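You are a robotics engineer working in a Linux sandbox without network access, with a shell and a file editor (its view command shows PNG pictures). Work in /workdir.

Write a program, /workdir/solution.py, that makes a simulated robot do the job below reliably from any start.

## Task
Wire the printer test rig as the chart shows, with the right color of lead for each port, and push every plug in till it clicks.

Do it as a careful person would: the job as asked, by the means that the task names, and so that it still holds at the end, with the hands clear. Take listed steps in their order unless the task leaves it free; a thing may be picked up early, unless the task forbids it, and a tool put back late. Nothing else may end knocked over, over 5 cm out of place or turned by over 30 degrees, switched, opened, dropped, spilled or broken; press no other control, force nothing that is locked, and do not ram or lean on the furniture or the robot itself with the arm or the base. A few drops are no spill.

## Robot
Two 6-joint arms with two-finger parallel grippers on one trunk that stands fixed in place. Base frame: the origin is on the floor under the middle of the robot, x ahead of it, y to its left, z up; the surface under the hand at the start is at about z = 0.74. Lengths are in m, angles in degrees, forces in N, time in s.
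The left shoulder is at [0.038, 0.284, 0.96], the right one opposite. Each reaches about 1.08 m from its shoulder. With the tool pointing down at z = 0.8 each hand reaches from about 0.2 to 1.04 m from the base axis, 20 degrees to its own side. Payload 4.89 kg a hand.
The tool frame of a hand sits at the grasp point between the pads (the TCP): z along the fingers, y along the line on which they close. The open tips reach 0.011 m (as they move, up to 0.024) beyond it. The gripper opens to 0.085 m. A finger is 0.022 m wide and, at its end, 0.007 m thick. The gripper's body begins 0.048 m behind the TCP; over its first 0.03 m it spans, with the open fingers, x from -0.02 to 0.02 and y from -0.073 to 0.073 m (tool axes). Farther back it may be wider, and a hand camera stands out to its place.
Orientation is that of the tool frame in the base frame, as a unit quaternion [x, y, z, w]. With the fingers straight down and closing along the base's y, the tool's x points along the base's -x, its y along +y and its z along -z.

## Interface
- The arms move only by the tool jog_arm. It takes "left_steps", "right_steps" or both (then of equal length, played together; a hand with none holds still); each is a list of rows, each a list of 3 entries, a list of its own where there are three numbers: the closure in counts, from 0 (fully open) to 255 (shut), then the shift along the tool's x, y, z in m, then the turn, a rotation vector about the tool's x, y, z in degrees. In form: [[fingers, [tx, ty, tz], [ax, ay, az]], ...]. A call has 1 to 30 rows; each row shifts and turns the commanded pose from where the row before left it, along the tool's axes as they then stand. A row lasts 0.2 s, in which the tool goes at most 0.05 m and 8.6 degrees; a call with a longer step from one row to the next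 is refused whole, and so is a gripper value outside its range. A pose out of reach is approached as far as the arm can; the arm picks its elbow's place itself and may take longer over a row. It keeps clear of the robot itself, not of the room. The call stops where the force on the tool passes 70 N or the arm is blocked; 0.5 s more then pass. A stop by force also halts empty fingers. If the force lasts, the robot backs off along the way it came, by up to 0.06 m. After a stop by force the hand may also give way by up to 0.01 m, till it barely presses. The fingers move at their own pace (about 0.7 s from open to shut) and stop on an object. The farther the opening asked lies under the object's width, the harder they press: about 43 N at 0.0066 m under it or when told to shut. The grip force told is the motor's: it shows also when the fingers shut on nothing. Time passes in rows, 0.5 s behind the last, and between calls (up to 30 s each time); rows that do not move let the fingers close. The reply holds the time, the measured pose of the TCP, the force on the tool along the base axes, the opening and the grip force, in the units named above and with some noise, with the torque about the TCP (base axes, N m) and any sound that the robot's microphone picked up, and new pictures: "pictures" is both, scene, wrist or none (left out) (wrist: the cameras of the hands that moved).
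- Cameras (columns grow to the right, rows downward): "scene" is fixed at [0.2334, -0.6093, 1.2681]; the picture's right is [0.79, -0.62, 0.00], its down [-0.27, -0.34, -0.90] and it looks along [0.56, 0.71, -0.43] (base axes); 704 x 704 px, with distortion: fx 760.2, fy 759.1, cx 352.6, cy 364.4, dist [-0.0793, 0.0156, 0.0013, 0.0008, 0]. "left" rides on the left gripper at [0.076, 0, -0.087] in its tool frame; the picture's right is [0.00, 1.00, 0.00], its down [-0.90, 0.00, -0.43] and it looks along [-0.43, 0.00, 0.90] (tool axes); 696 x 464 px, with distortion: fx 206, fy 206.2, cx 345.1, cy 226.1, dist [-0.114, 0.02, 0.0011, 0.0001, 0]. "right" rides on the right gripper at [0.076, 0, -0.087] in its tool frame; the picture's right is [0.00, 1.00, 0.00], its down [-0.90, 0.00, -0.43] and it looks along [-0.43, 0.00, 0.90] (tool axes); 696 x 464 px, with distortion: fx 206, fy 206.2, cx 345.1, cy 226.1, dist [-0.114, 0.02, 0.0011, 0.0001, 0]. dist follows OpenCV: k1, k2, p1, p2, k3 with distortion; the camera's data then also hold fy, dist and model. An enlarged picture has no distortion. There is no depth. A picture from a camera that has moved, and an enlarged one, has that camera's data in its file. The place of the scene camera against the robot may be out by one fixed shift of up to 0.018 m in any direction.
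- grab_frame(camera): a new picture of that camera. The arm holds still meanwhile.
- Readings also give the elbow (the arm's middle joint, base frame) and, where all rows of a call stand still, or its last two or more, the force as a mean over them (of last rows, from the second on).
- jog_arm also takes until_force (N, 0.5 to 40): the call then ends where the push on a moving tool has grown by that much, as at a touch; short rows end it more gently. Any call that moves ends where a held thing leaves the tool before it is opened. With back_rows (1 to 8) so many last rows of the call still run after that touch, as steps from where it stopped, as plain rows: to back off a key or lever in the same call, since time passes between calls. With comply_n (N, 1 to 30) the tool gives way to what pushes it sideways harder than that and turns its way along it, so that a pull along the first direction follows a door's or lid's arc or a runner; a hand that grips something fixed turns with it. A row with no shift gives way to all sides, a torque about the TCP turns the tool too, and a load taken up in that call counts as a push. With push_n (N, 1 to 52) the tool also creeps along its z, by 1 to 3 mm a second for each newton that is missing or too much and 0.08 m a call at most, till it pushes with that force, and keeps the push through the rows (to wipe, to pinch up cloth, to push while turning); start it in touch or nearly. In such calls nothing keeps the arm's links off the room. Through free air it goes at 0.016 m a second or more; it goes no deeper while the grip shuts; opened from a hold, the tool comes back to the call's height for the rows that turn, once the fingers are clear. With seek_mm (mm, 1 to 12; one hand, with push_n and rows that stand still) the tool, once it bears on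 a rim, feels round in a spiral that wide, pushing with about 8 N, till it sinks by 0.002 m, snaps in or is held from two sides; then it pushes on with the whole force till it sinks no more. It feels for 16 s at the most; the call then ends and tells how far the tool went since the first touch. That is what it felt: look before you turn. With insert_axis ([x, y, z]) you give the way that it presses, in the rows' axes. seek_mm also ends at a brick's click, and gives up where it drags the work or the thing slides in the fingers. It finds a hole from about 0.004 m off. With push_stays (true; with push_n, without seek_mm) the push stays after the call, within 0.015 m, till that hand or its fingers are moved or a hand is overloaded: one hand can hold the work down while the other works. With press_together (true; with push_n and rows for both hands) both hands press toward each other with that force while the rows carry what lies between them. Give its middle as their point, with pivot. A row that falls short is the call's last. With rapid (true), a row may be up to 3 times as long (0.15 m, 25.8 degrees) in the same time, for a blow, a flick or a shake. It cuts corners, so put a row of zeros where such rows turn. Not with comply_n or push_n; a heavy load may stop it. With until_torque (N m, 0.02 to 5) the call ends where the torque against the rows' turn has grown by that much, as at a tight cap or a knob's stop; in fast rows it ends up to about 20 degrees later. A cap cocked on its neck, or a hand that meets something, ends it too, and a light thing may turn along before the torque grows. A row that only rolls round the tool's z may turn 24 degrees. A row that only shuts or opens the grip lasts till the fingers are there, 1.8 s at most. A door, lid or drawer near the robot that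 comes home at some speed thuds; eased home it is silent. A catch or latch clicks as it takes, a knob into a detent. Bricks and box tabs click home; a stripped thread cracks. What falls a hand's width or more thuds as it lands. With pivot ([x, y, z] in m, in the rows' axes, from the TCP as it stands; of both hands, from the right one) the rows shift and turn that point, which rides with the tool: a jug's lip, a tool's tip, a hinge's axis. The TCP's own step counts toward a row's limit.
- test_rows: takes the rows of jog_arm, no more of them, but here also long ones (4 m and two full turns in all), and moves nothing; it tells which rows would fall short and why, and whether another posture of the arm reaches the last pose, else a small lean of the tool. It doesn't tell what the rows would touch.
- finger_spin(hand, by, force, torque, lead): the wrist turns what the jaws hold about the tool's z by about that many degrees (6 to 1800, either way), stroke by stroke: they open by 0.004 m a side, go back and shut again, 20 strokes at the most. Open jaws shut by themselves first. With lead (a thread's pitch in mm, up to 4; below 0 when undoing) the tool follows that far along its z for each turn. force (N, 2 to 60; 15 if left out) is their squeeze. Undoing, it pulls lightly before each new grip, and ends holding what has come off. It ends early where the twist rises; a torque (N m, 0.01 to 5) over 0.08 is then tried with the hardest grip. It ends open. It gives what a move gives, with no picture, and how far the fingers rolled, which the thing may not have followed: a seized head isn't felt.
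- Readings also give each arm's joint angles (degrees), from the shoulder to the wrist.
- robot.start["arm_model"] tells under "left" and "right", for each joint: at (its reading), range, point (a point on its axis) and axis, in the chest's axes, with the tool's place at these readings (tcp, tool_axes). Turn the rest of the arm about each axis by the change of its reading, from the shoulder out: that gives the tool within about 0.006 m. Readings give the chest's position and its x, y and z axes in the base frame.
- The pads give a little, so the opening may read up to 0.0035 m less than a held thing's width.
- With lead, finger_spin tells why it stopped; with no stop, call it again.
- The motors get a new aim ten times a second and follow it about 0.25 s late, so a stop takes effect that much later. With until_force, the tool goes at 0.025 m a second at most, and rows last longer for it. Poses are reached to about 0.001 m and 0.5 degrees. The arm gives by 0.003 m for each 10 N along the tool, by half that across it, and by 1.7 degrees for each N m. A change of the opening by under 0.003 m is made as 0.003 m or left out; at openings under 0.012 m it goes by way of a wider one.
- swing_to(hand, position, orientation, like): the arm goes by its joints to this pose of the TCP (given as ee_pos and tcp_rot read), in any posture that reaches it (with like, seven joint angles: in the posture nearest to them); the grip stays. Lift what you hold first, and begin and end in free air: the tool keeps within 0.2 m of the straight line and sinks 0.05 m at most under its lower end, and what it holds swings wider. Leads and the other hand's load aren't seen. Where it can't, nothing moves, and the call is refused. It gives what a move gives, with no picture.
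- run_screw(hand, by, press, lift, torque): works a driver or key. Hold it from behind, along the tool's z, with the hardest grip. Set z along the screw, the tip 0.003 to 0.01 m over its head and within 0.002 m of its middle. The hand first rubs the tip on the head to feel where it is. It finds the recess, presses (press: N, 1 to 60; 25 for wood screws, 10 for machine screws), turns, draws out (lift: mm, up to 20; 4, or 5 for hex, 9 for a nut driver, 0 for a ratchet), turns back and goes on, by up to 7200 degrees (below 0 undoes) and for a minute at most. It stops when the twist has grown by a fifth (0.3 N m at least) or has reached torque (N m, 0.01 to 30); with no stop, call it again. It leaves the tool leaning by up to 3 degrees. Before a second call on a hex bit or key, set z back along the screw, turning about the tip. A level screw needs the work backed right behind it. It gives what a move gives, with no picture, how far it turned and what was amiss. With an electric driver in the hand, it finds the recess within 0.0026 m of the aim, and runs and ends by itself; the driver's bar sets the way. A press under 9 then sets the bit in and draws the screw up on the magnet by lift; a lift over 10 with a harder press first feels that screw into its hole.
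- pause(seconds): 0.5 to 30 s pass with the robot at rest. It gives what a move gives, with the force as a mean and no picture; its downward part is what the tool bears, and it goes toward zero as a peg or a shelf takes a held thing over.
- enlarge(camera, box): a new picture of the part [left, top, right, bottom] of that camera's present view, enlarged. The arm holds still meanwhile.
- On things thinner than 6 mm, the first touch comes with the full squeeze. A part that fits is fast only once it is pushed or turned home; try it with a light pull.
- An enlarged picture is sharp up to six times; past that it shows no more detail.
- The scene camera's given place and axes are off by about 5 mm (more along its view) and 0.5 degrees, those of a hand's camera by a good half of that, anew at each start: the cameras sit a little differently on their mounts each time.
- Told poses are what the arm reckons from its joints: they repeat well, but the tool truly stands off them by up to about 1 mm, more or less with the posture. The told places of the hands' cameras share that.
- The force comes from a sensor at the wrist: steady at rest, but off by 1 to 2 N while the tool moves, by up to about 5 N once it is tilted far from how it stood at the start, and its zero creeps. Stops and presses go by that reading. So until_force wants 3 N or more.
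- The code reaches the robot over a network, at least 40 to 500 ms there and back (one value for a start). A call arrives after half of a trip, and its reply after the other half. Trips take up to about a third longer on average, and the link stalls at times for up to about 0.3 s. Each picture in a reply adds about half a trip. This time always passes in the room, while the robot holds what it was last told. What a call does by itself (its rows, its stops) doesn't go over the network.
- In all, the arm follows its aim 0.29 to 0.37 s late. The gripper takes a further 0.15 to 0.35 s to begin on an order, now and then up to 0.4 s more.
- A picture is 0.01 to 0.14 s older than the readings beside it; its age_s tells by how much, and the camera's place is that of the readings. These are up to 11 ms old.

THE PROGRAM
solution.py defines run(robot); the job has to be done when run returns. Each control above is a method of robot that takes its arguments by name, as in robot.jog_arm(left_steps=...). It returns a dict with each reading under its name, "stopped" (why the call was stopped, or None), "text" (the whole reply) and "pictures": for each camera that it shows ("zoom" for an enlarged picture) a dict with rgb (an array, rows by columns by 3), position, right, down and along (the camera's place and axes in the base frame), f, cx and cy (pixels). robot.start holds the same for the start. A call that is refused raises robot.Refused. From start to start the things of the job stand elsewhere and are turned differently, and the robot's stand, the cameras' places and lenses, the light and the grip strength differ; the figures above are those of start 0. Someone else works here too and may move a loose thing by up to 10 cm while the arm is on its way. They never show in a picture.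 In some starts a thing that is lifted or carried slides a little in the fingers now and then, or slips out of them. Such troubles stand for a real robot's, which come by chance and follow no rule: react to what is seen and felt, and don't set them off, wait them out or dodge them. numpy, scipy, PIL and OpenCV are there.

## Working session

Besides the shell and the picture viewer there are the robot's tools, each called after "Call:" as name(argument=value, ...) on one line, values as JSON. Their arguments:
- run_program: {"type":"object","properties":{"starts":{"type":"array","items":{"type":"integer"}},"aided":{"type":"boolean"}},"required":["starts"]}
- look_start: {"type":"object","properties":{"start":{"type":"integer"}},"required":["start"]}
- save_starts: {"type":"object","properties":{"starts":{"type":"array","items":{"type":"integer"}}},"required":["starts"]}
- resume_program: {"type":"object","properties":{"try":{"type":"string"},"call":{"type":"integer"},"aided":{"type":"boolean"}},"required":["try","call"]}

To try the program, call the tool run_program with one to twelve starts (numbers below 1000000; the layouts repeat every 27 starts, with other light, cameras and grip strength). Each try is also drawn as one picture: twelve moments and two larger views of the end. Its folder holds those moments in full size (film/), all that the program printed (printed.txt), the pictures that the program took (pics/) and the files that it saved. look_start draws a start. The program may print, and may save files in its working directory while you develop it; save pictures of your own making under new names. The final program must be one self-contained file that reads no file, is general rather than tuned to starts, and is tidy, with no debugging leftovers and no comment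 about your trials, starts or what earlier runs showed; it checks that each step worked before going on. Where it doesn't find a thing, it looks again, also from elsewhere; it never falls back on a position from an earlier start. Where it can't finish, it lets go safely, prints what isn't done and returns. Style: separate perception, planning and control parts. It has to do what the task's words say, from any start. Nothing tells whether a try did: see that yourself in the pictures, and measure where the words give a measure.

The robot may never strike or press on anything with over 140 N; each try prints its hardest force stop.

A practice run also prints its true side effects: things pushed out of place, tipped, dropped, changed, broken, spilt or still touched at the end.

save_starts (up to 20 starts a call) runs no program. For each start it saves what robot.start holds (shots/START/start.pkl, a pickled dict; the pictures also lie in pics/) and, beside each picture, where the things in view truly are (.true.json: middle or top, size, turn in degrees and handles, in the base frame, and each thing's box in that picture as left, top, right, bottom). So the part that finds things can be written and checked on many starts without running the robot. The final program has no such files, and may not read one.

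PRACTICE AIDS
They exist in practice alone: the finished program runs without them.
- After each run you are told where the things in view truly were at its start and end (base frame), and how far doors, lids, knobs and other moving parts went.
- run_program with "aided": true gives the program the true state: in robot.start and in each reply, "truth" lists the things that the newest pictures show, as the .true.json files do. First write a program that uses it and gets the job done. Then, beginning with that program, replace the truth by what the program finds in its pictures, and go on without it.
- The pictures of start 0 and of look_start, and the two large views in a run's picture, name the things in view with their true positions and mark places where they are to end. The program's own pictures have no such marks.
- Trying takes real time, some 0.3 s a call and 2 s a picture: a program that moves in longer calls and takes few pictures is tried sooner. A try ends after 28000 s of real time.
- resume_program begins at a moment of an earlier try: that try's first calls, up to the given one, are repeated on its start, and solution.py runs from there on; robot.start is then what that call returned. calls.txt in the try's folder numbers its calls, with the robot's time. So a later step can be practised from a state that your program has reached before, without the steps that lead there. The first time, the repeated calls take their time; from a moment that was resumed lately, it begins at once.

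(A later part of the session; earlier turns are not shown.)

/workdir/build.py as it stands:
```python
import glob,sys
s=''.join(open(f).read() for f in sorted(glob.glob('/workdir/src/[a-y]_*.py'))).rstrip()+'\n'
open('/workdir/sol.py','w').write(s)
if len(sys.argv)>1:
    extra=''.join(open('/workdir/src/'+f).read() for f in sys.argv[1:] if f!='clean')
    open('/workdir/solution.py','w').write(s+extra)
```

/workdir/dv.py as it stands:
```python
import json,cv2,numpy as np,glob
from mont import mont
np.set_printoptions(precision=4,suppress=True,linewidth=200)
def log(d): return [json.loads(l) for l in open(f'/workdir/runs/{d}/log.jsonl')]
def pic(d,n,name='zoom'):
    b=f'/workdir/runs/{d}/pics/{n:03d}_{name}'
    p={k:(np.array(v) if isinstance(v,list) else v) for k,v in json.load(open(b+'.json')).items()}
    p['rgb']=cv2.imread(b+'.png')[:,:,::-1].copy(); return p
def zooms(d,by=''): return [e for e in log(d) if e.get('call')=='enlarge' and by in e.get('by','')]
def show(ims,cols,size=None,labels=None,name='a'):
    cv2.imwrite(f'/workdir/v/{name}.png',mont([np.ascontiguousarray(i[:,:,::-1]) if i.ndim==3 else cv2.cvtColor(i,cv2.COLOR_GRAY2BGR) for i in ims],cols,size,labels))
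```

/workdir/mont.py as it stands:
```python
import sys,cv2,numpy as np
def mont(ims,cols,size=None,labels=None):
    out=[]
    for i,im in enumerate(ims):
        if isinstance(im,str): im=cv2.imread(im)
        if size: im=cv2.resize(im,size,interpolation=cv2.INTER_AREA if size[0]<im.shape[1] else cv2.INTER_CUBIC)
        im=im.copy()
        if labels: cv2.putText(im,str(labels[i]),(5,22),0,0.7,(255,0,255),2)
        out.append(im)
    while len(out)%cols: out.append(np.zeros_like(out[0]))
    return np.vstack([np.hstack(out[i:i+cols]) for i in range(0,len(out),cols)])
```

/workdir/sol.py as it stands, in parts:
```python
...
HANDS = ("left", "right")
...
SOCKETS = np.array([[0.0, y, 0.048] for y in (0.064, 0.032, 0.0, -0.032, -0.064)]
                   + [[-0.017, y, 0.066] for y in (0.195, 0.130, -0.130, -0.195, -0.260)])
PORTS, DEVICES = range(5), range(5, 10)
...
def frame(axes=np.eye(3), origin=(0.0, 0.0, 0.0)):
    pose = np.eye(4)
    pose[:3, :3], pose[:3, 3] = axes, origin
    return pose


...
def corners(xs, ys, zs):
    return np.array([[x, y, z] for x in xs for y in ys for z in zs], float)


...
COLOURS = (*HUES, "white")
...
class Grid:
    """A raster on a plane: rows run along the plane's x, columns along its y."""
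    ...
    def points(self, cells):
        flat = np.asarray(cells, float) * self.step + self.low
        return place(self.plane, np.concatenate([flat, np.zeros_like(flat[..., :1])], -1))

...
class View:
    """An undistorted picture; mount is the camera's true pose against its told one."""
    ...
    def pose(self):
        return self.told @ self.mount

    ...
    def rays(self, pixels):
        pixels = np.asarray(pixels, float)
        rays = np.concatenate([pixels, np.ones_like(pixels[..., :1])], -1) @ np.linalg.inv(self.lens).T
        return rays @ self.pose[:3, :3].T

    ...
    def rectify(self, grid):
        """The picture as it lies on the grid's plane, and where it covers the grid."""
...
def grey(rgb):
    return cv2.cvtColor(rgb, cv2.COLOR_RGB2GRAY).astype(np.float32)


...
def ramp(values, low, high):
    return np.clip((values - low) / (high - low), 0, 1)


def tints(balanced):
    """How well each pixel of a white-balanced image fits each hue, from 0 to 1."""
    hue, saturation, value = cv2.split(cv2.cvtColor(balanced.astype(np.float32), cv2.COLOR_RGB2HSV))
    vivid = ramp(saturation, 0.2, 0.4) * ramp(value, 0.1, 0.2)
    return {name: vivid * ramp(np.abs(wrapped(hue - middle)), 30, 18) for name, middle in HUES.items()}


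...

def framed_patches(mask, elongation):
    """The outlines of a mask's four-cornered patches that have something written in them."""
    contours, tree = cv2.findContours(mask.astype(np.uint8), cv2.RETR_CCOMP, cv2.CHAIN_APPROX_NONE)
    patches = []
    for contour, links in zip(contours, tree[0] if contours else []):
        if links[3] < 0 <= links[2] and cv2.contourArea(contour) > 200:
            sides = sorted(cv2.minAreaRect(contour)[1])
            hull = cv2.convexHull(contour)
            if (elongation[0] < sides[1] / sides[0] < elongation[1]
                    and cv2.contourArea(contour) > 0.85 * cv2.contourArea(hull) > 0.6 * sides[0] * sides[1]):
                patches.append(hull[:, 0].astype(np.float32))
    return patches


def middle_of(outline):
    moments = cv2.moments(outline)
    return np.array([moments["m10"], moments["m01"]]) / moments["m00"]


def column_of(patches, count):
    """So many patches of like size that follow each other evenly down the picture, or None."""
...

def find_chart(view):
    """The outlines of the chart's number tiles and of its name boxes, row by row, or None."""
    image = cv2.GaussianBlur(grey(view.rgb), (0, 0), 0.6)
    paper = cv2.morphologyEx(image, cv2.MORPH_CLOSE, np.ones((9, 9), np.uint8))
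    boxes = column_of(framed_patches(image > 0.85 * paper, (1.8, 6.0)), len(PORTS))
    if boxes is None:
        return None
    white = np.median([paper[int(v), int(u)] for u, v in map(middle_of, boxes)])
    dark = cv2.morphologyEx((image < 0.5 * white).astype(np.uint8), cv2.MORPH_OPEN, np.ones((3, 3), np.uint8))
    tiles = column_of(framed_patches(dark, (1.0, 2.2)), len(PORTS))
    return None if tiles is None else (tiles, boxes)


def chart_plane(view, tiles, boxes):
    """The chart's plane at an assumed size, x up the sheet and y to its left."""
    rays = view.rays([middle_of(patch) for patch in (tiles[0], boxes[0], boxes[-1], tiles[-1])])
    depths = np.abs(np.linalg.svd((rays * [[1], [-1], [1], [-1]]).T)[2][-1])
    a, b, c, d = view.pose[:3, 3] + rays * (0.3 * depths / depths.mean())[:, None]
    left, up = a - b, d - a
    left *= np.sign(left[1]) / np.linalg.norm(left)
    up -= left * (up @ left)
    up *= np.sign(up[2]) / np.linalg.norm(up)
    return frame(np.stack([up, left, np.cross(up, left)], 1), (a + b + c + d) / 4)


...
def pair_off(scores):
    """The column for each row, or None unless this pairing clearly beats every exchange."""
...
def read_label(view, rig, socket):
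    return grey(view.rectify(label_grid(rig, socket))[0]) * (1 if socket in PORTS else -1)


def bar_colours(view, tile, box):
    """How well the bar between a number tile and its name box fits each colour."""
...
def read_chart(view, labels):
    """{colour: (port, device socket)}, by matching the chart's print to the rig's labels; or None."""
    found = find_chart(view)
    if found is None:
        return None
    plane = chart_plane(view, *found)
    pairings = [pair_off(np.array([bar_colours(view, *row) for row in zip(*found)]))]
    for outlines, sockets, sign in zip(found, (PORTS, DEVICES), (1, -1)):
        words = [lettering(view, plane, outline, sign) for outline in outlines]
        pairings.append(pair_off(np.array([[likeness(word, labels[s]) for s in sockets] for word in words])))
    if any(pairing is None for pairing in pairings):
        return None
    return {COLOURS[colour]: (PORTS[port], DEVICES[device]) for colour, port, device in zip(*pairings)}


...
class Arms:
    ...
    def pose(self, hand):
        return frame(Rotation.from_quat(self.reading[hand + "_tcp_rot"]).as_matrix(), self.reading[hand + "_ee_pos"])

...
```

View /workdir/v/a.png

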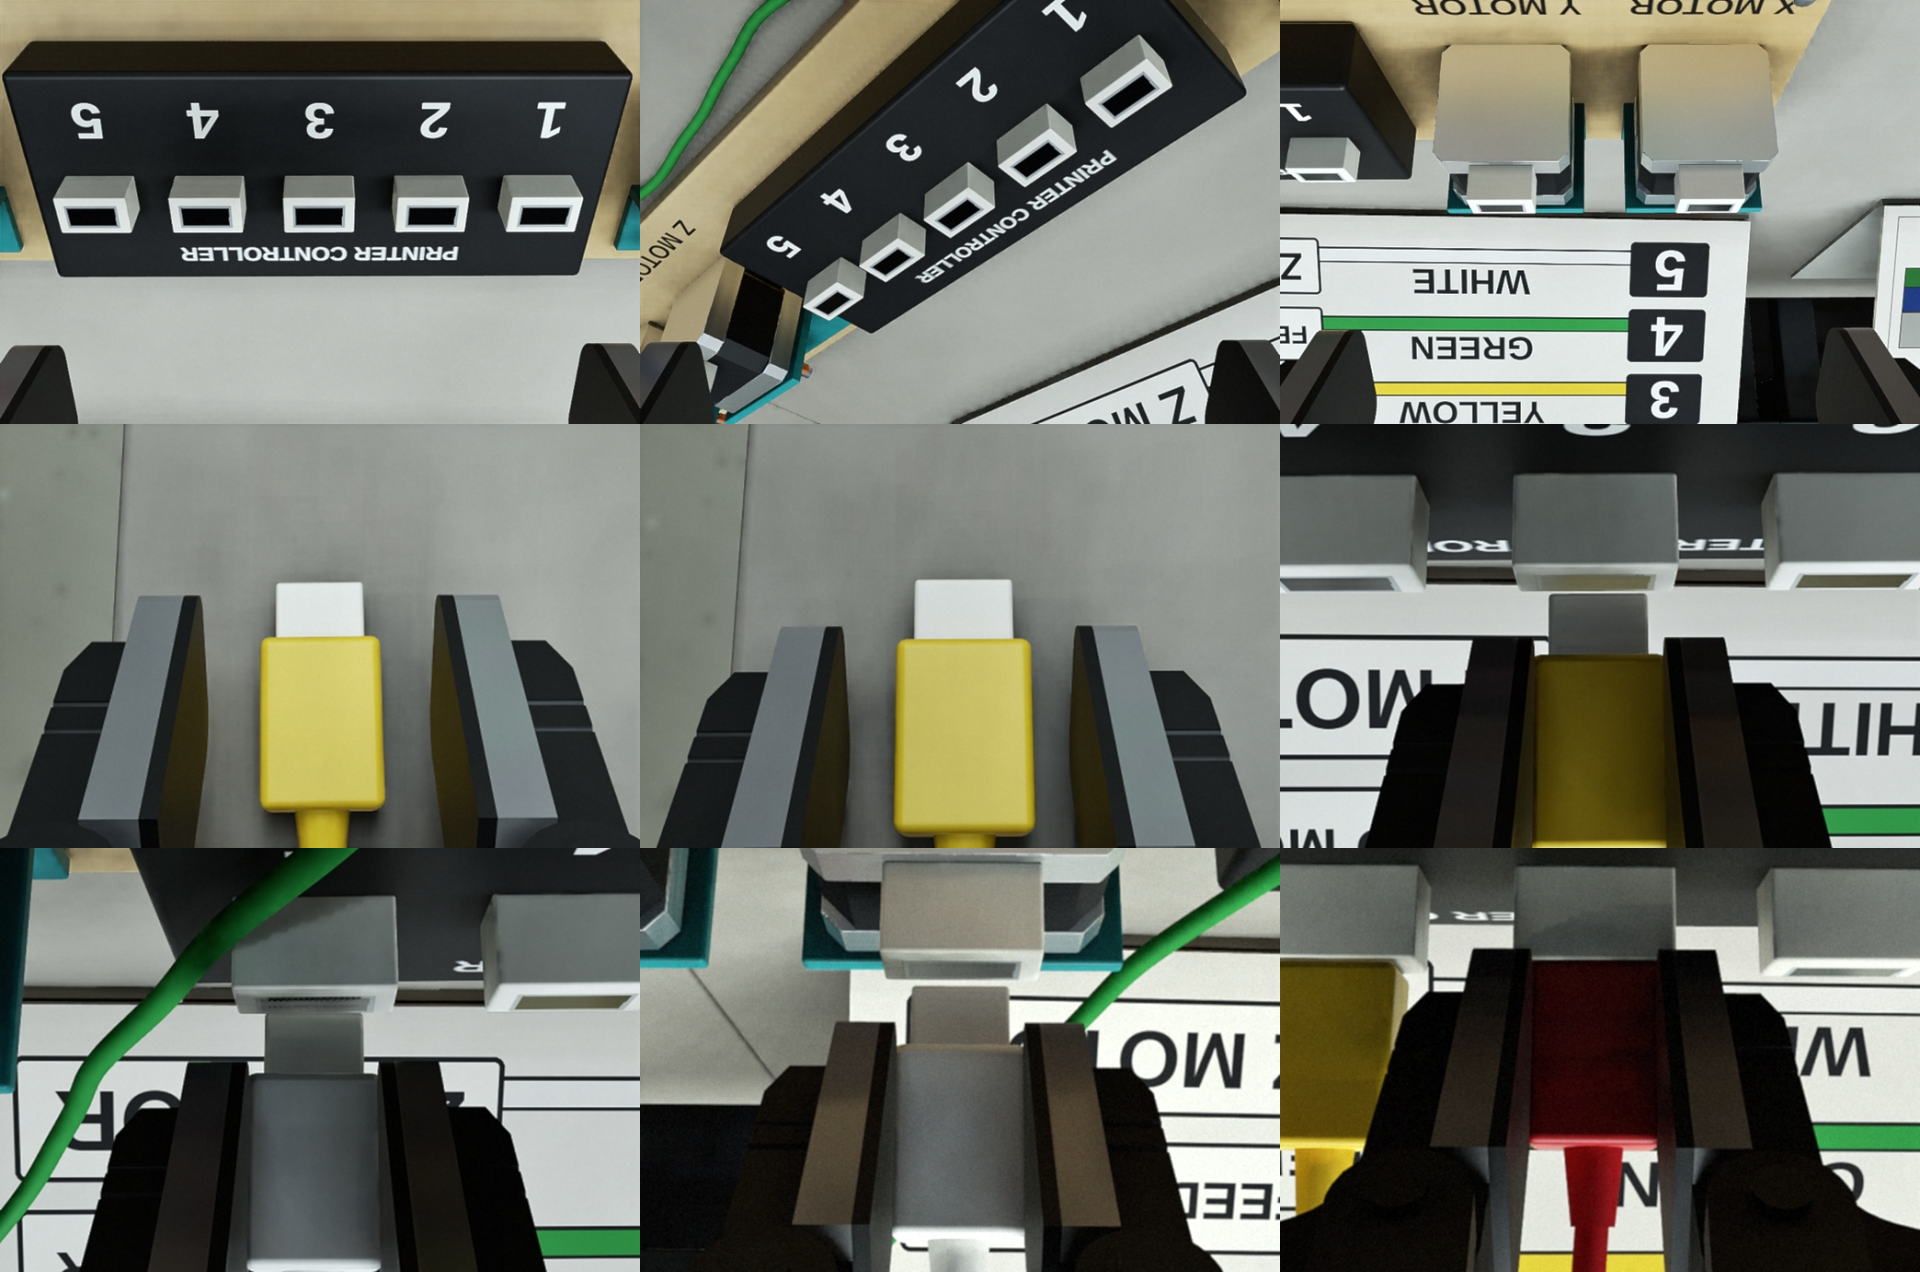

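```bash
cd /workdir; ls runs/008_start2/pics | grep png | tr '\n' ' '; python -c "
from dv import *
print([e['n'] for e in zooms('008_start2')])"; cat runs/008_start2/calls.txt | tr '\n' ';'
```

```text
000_left.png 000_right.png 000_scene.png 003_zoom.png 004_zoom.png 005_zoom.png 007_zoom.png 008_zoom.png 009_zoom.png 013_zoom.png 014_zoom.png 017_zoom.png 018_zoom.png 022_zoom.png 023_zoom.png 027_zoom.png 028_zoom.png 032_zoom.png 033_zoom.png [3, 4, 5, 6, 7, 8, 11, 12, 15, 16, 19, 20, 23, 24, 27, 28]
1 2.1 s jog_arm;2 3.5 s pause;3 3.9 s enlarge;4 4.3 s enlarge;5 5.3 s enlarge;6 5.8 s enlarge;7 6.4 s enlarge;8 6.9 s enlarge;9 9.3 s jog_arm;10 10.6 s pause;11 10.9 s enlarge;12 11.5 s enlarge;13 13.8 s jog_arm;14 15.2 s pause;15 15.6 s enlarge;16 16.1 s enlarge;17 18.5 s jog_arm;18 19.8 s pause;19 20.1 s enlarge;20 20.7 s enlarge;21 22.9 s jog_arm;22 24.2 s pause;23 24.6 s enlarge;24 25.1 s enlarge;25 28.1 s jog_arm;26 29.5 s pause;27 29.8 s enlarge;28 30.3 s enlarge;
```

```bash
cd /workdir; python - <<'EOF'
s=open('dv.py').read()
s=s.replace("""    b=f'/workdir/runs/{d}/pics/{n:03d}_{name}'
""","""    k=[e['n'] for e in zooms(d)].index(n)
    b=sorted(glob.glob(f'/workdir/runs/{d}/pics/*_zoom.png'),key=lambda f:int(f.split('/')[-1].split('_')[0]))[k][:-4]
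""").replace("def log(d):","import functools\n@functools.lru_cache(64)\ndef log(d):")
open('dv.py','w').write(s)
EOF
rm v/a.png; python -c "
from dv import *
d='008_start2'
z=zooms(d); print([(e['args']['box'],pic(d,e['n'])['rgb'].shape[:2]) for e in z])
z=[z[i] for i in (0,2,3,4,6,9,10,13,14,15)]
show([pic(d,e['n'])['rgb'] for e in z],4,(420,280),[e['n'] for e in z])
for k in range(12):
    c=[e for e in log(f'008_start{k}') if 'cal' in e][0]['cal']
    print(k,*[None if c[h] is None else (np.array(c[h][0])[:3,3]*1e3).round(1).tolist()+[np.array(c[h][1])[:3,3].round(4).tolist(),float(round(np.degrees(c[h][1][1][0]),2))] for h in c])
"
```

```text
[([186, 94, 505, 279], (460, 696)), ([186, 94, 505, 279], (460, 696)), ([207, 34, 419, 200], (460, 696)), ([377, 32, 587, 202], (460, 696)), ([298, 32, 508, 200], (460, 696)), ([129, 31, 334, 200], (460, 696)), ([196, 23, 472, 246], (460, 696)), ([197, 23, 472, 246], (460, 696)), ([182, 103, 510, 197], (460, 696)), ([182, 103, 510, 197], (460, 696)), ([221, 18, 492, 248], (460, 696)), ([221, 18, 494, 248], (460, 696)), ([193, 114, 498, 202], (460, 696)), ([190, 114, 496, 202], (460, 696)), ([88, 59, 451, 238], (460, 696)), ([244, 61, 625, 238], (460, 696))]
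0 [0.6, -3.0, 2.0, [0.8942, 0.0399, 0.7401], -0.02] [0.7, 1.8, 0.5, [0.8933, 0.0405, 0.74], -0.01]
1 [-0.8, 1.5, 4.2, [0.8445, 0.0899, 0.7403], 0.26] [-0.8, 0.7, -5.4, [0.8435, 0.0904, 0.7401], 0.04]
2 [-0.4, 1.5, 1.2, [0.8443, -0.0098, 0.7399], 0.18] [-2.6, -1.5, 3.7, [0.8438, -0.0099, 0.7399], -0.0]
3 [-0.8, 0.5, 0.3, [0.8932, -0.0108, 0.7401], 0.11] [0.3, -1.1, -2.4, [0.8929, -0.0104, 0.7394], 0.08]
4 [0.9, 1.6, 3.4, [0.8456, 0.1406, 0.7413], 0.14] [-0.7, 1.3, 1.5, [0.843, 0.1403, 0.7401], 0.01]
5 [1.4, -2.3, 1.6, [0.844, -0.0094, 0.7403], -0.04] [-3.1, 0.2, -1.6, [0.843, -0.0098, 0.7408], -0.03]
6 [-1.5, 0.9, -5.8, [0.8439, 0.0396, 0.7405], 0.06] [1.7, 0.9, -1.2, [0.8442, 0.0393, 0.7409], -0.01]
7 [-0.2, -0.3, -0.3, [0.8433, 0.0894, 0.7398], 0.1] [1.7, -0.4, -4.7, [0.8448, 0.0892, 0.7409], 0.02]
8 [2.1, 4.8, -1.4, [0.8939, -0.0603, 0.7412], -0.02] [1.6, -1.9, 1.0, [0.8948, -0.0599, 0.7403], -0.04]
9 [1.4, -2.5, -1.2, [0.8934, 0.0897, 0.7397], 0.17] [2.5, -2.0, -5.6, [0.8943, 0.0899, 0.7412], -0.07]
10 [0.0, -0.2, 2.0, [0.8443, 0.0904, 0.7401], 0.05] [-1.8, -1.5, 0.2, [0.8438, 0.0894, 0.741], -0.06]
11 [1.0, -3.4, 3.7, [0.8939, 0.0406, 0.7395], 0.17] [1.0, 0.7, -1.9, [0.8942, 0.0404, 0.7401], -0.04]
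```

View /workdir/v/a.png

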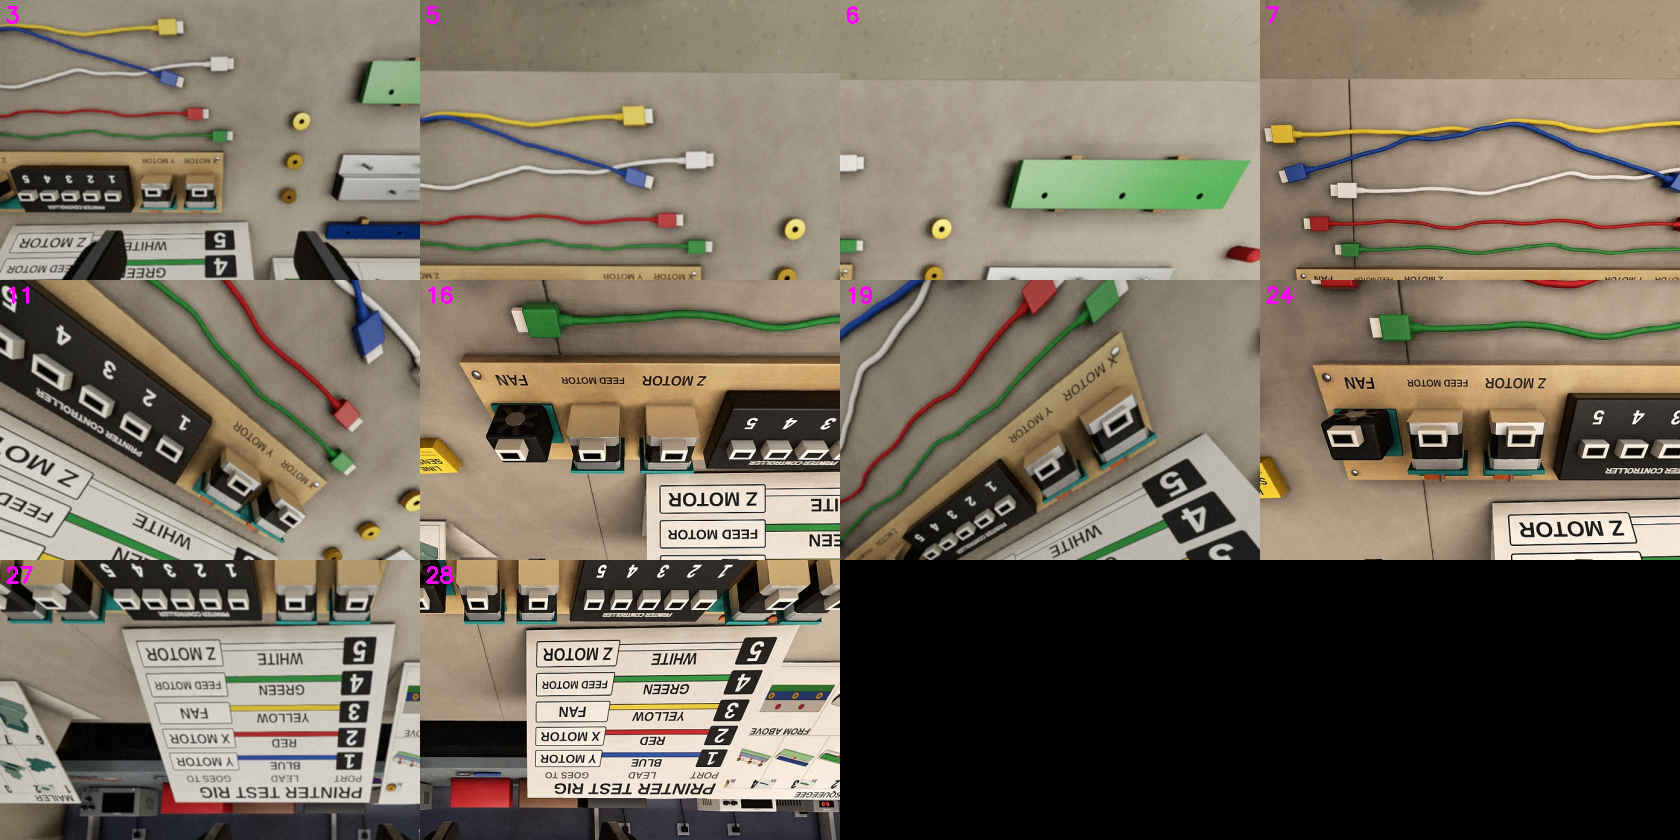

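```bash
cd /workdir; cat > t3.py <<'EOF'
from dv import *
from sol import *
ims=[]
for k in range(12):
  for n in (27,28):
    v=View(pic(f'008_start{k}',n),np.eye(4))
    image = cv2.GaussianBlur(grey(v.rgb), (0, 0), 0.6)
    paper = cv2.morphologyEx(image, cv2.MORPH_CLOSE, np.ones((9, 9), np.uint8))
    m=image>0.85*paper
    P=framed_patches(m,(1.8,6)); b=column_of(P,5)
    white=np.percentile(paper,90)
    dark = cv2.morphologyEx((image < 0.5 * white).astype(np.uint8), cv2.MORPH_OPEN, np.ones((3, 3), np.uint8))
    T=framed_patches(dark,(1,2.2))
    print(k,n,len(P),b is not None,len(T),column_of(T,5) is not None,end='; ')
    if k==2: ims+=[m.astype(np.uint8)*255,dark*255]
show(ims,2,(560,370))
EOF
python t3.py
```

```text
0 27 5 True 4 False; 0 28 5 True 1 False; 1 27 5 True 2 False; 1 28 5 True 2 False; 2 27 3 False 2 False; 2 28 5 True 4 False; 3 27 5 True 2 False; 3 28 5 True 3 False; 4 27 5 True 4 False; 4 28 5 True 2 False; 5 27 5 True 3 False; 5 28 6 True 3 False; 6 27 5 True 3 False; 6 28 5 True 2 False; 7 27 5 True 2 False; 7 28 5 True 1 False; 8 27 5 True 2 False; 8 28 5 True 3 False; 9 27 0 False 4 False; 9 28 5 True 3 False; 10 27 5 True 3 False; 10 28 5 True 2 False; 11 27 5 True 3 False; 11 28 5 True 3 False; 
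```

View /workdir/v/a.png

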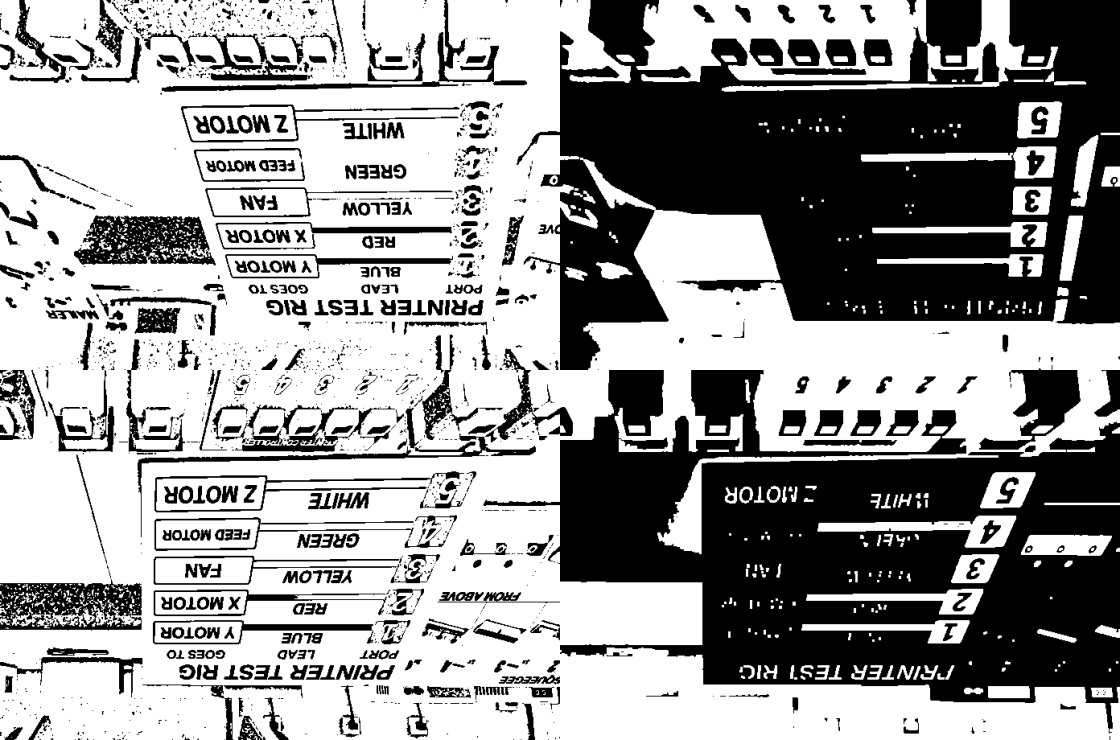

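```bash
cd /workdir; python - <<'EOF'
s=open('src/d_chart.py').read()
a=s.index("def find_chart"); b=s.index("def chart_plane")
s=s[:a]+'''def find_chart(view):
    """The outlines of the chart's number tiles and of its name boxes, row by row, or None."""
    image = cv2.GaussianBlur(view.rgb.astype(np.float32), (0, 0), 0.6)
    light = cv2.GaussianBlur(image.mean(2), (0, 0), 0.4)
    paper = cv2.morphologyEx(light, cv2.MORPH_CLOSE, np.ones((9, 9), np.uint8))
    for faintest in (0.85, 0.91, 0.95):
        boxes = column_of(framed_patches(light > faintest * paper, (1.8, 6.0)), len(PORTS))
        if boxes is not None:
            white = np.median([paper[int(v), int(u)] for u, v in map(middle_of, boxes)])
            for darkest in (0.42, 0.33):
                dark = (image.max(2) < darkest * white).astype(np.uint8)
                dark = cv2.morphologyEx(dark, cv2.MORPH_OPEN, np.ones((2, 2), np.uint8))
                tiles = column_of(framed_patches(dark, (1.0, 2.6)), len(PORTS))
                if tiles is not None:
                    return tiles, boxes
    return None


'''+s[b:]
open('src/d_chart.py','w').write(s)
EOF
python build.py; cat > t3.py <<'EOF'
from dv import *
import sol,time
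from sol import *
po=sol.pair_off
def p2(s):
    c=linear_sum_assignment(-s)[1]; p=s[:,c]; o=np.diag(p); print(''.join(map(str,c)),o.min().round(2),(o[:,None]+o-p-p.T+np.eye(5)).min().round(3),end=' | '); return po(s)
sol.pair_off=p2
for k in range(12):
  d=f'008_start{k}'; cal=[e for e in log(d) if 'cal' in e][0]['cal']; cal={h:[np.array(x) for x in cal[h]] for h in cal}
  vs={h:View(pic(d,n),cal[h][0]) for h,n in zip(HANDS,(23,24))}
  labels=[read_label(vs[h],cal[h][1],s) for s in range(10) for h in ['left' if SOCKETS[s,1]>=0 else 'right']]
  for n in (27,28):
    t=time.time(); print(k,end=' '); r=read_chart(View(pic(d,n),np.eye(4)),labels); print(r=={'blue':(0,6),'red':(1,5),'yellow':(2,9),'green':(3,8),'white':(4,7)} or r,round(time.time()-t,1))
EOF
python t3.py
```

```text
0 42103 1.0 1.0 | 43210 0.99 0.335 | 23401 0.96 0.117 | True 0.6
0 None 0.1
1 42103 1.0 1.0 | 43210 0.99 0.408 | 23401 0.97 0.12 | True 0.6
1 42103 1.0 1.0 | 43210 0.99 0.406 | 23401 0.97 0.117 | True 0.6
2 None 0.1
2 42103 0.86 1.0 | 43210 0.96 0.362 | 23401 0.95 0.108 | True 0.6
3 42103 1.0 1.0 | 43210 0.99 0.33 | 23401 0.96 0.108 | True 0.6
3 42103 1.0 1.0 | 43210 0.99 0.32 | 23401 0.96 0.116 | True 0.6
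4 42103 1.0 1.0 | 43210 0.99 0.423 | 23401 0.96 0.112 | True 0.6
4 42103 1.0 1.0 | 43210 0.99 0.357 | 23401 0.96 0.112 | True 0.6
5 42103 1.0 1.0 | 43210 0.99 0.398 | 23401 0.97 0.115 | True 0.6
5 42103 1.0 1.0 | 43210 0.99 0.394 | 23401 0.97 0.108 | True 0.8
6 42103 1.0 1.0 | 43210 0.99 0.322 | 23401 0.97 0.117 | True 0.6
6 42103 1.0 1.0 | 43210 0.99 0.386 | 23401 0.97 0.109 | True 0.6
7 None 0.1
7 None 0.1
8 None 0.1
8 42103 1.0 1.0 | 43210 0.99 0.242 | 23401 0.97 0.111 | True 0.6
9 None 0.1
9 42103 1.0 1.0 | 43210 0.97 0.377 | 23401 0.94 0.105 | True 0.7
10 42103 1.0 1.0 | 43210 0.99 0.345 | 23401 0.97 0.11 | True 0.9
10 None 0.1
11 42103 1.0 1.0 | 43210 0.99 0.405 | 23401 0.96 0.115 | True 0.8
11 42103 1.0 1.0 | 43210 0.99 0.399 | 23401 0.97 0.118 | True 0.8
```

```bash
cd /workdir; cat > t4.py <<'EOF'
from dv import *
from sol import *
ims=[]
for k,n in ((0,28),(2,27),(7,27),(7,28),(8,27),(9,27),(10,28)):
    v=View(pic(f'008_start{k}',n),np.eye(4))
    image = cv2.GaussianBlur(v.rgb.astype(np.float32), (0, 0), 0.6)
    light = cv2.GaussianBlur(image.mean(2), (0, 0), 0.4)
    paper = cv2.morphologyEx(light, cv2.MORPH_CLOSE, np.ones((9, 9), np.uint8))
    im=v.rgb.copy()
    for f in (.85,.91,.95):
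        P=framed_patches(light>f*paper,(1.8,6)); b=column_of(P,5); print(len(P),b is not None,end=' ')
        cv2.polylines(im,[p.astype(np.int32) for p in P],True,(255,0,255))
        if b: white = np.median([paper[int(v), int(u)] for u, v in map(middle_of, b)])
    dark = cv2.morphologyEx((image.max(2) < 0.42 * white).astype(np.uint8), cv2.MORPH_OPEN, np.ones((2, 2), np.uint8))
    T=framed_patches(dark,(1,2.6)); cv2.polylines(im,[p.astype(np.int32) for p in T],True,(0,255,255),2)
    print(k,n,len(T),column_of(T,5) is not None)
    ims.append(im)
show(ims,4,(400,266))
EOF
python t4.py
```

```text
5 True 5 True 5 True 0 28 4 False
3 False 4 False 5 True 2 27 5 False
4 False 5 True 5 True 7 27 1 False
5 True 5 True 5 True 7 28 5 False
5 True 5 True 5 True 8 27 5 False
0 False 4 False 5 True 9 27 3 False
4 False 5 False 6 True 10 28 4 False
```

View /workdir/v/a.png

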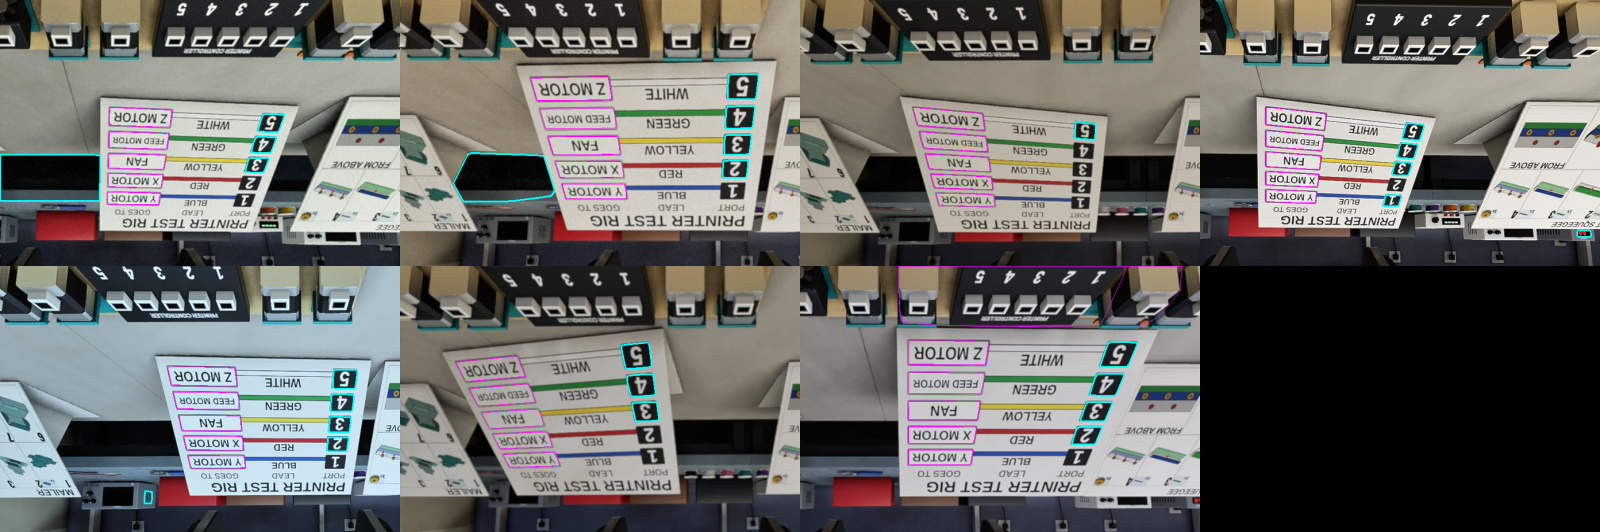

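```bash
cd /workdir; python - <<'EOF'
s=open('src/d_chart.py').read()
a=s.index("def framed_patches"); b=s.index("def middle_of")
s=s[:a]+'''def square_patches(mask, elongation, fullness):
    """The outlines of a mask's four-cornered patches."""
    contours, tree = cv2.findContours(mask.astype(np.uint8), cv2.RETR_CCOMP, cv2.CHAIN_APPROX_NONE)
    patches = []
    for contour, links in zip(contours, tree[0] if contours else []):
        if links[3] < 0 and cv2.contourArea(contour) > 200:
            sides = sorted(cv2.minAreaRect(contour)[1])
            hull = cv2.convexHull(contour)
            if (elongation[0] < sides[1] / sides[0] < elongation[1]
                    and cv2.contourArea(contour) / fullness > cv2.contourArea(hull) > 0.7 * sides[0] * sides[1]):
                patches.append(hull[:, 0].astype(np.float32))
    return patches


'''+s[b:]
a=s.index("def find_chart"); b=s.index("def chart_plane")
s=s[:a]+'''def name_boxes(view):
    """The outlines of the chart's device names, row by row, or None."""
    light = cv2.GaussianBlur(grey(view.rgb), (0, 0), 0.7)
    paper = cv2.morphologyEx(light, cv2.MORPH_CLOSE, np.ones((9, 9), np.uint8))
    for faintest in (0.85, 0.91, 0.95):
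        boxes = column_of(square_patches(light > faintest * paper, (1.8, 6.0), 0.85), len(PORTS))
        if boxes is not None:
            return boxes
    return None


def chart_extent(view, boxes):
    """Points that span the chart's table, which runs from the name boxes to the robot's left."""
    pixels = np.concatenate(boxes)
    low, high = pixels.min(0), pixels.max(0)
    width = np.mean([np.ptp(box[:, 0]) for box in boxes])
    spots = corners((low[0] - 0.15 * width, high[0] + 2.3 * width), (low[1] - 0.3 * width, high[1] + 0.3 * width), [0])
    return view.pose[:3, 3] + view.rays(spots[:, :2])


def number_tiles(view, boxes):
    """The outlines of the chart's dark number tiles, row by row, or None."""
    light = cv2.GaussianBlur(view.rgb.max(2).astype(np.float32), (0, 0), 0.6)
    left, top, width, height = cv2.boundingRect(boxes[len(boxes) // 2])
    white = np.percentile(light[top:top + height, left:left + width], 75)
    for darkest in (0.42, 0.33, 0.5):
        dark = cv2.morphologyEx((light < darkest * white).astype(np.uint8), cv2.MORPH_OPEN, np.ones((2, 2), np.uint8))
        tiles = column_of([tile for tile in square_patches(dark, (1.0, 2.6), 0.6)
                           if 0.08 < cv2.contourArea(tile) / (width * height) < 0.9], len(PORTS))
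        if tiles is not None:
            return tiles
    return None


'''+s[b:]
s=s.replace('''    found = find_chart(view)
    if found is None:
        return None
    plane = chart_plane(view, *found)
    pairings = [pair_off(np.array([bar_colours(view, *row) for row in zip(*found)]))]
    for outlines, sockets, sign in zip(found, (PORTS, DEVICES), (1, -1)):
''','''    boxes = name_boxes(view)
    tiles = boxes and number_tiles(view, boxes)
    if not tiles:
        return None
    plane = chart_plane(view, tiles, boxes)
    pairings = [pair_off(np.array([bar_colours(view, *row) for row in zip(tiles, boxes)]))]
    for outlines, sockets, sign in ((tiles, PORTS, 1), (boxes, DEVICES, -1)):
''')
open('src/d_chart.py','w').write(s)
EOF
python build.py; python t3.py | cut -c1-100 | awk '{print $1,$(NF-1)}' | tr '\n' ';'
cat > src/e_table.py <<'EOF'

# ----------------------------------------------------------------------------
# Perception: the leads on the table
# ----------------------------------------------------------------------------

def colour_maps(image, table, step):
    """For each colour, how well each cell fits it; table marks cells that are mostly bare table."""
    image = cv2.GaussianBlur(image.astype(np.float32), (0, 0), 0.0005 / step)
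    balanced = image / np.median(image[table], 0)
    maps = tints(balanced)
    light = balanced.min(2)
    coarse = cv2.resize(light, None, fx=step / 0.003, fy=step / 0.003, interpolation=cv2.INTER_AREA)
    ground = cv2.medianBlur(np.clip(coarse * 128, 0, 255).astype(np.uint8), 21).astype(np.float32) / 128
    ground = cv2.resize(cv2.GaussianBlur(ground, (0, 0), 3), light.shape[::-1]) + 0.01
    maps["white"] = ramp(light / ground, 1.05, 1.17)
    maps["dark"] = ramp(balanced.max(2), 0.45, 0.3)
    return maps


class TableMap:
    """The table from above: the colour maps of several views, each cell from the steepest of them."""

    def __init__(self, views, grid, table):
        self.grid = grid
        self.points = grid.points(np.moveaxis(np.indices(grid.shape), 0, -1))
        self.maps = {name: np.zeros(grid.shape, np.float32) for name in (*COLOURS, "dark")}
        nearest = np.full(grid.shape, np.inf)
        for view in views:
            image, seen = view.rectify(grid)
            if np.count_nonzero(seen & table) > 1000:
                away = np.linalg.norm(self.points - view.pose[:3, 3], axis=2)
                chosen = seen & (away < nearest)
                nearest[chosen] = away[chosen]
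                for name, values in colour_maps(image, seen & table, grid.step).items():
                    self.maps[name][chosen] = values[chosen]
        self.seen = np.isfinite(nearest)

EOF
python build.py; cat > t5.py <<'EOF'
from dv import *
from sol import *
import time
def load(k):
    d=f'008_start{k}'; cal=[e for e in log(d) if 'cal' in e][0]['cal']; cal={h:[np.array(x) for x in cal[h]] for h in cal}
    vs=[View(pic(d,n),cal[h][0]) for h,n in (('left',5),('left',6),('right',7),('right',8))]
    return vs,cal['left'][1],[e for e in log(d) if e.get('n')==0][0]['truth']
PAL=dict(red=(255,0,0),yellow=(255,255,0),green=(0,255,0),blue=(60,60,255),white=(255,255,255),dark=(120,0,120))
def paint(maps): return np.clip(sum(maps[c][...,None]*np.array(PAL[c]) for c in maps),0,255).astype(np.uint8)
if __name__=='__main__':
  ims=[]
  for k in range(12):
    vs,rig,T=load(k)
    g=Grid(frame(origin=(rig[0,3],0,0.745)),(-0.31,-0.04),(-0.52,0.56),0.001)
    tb=np.zeros(g.shape,bool); tb[60:240]=1
    t=time.time(); m=TableMap(vs,g,tb); ims.append(paint(m.maps))
  print(time.time()-t)
  show(ims,2,(900,226))
EOF
python t5.py
```

```text
0 True;0 True;1 True;1 True;2 True;2 True;3 True;3 True;4 True;4 True;5 True;5 True;6 True;6 True;7 None;7 True;8 True;8 True;9 True;9 True;10 True;10 True;11 True;11 True;0.2847316265106201
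```

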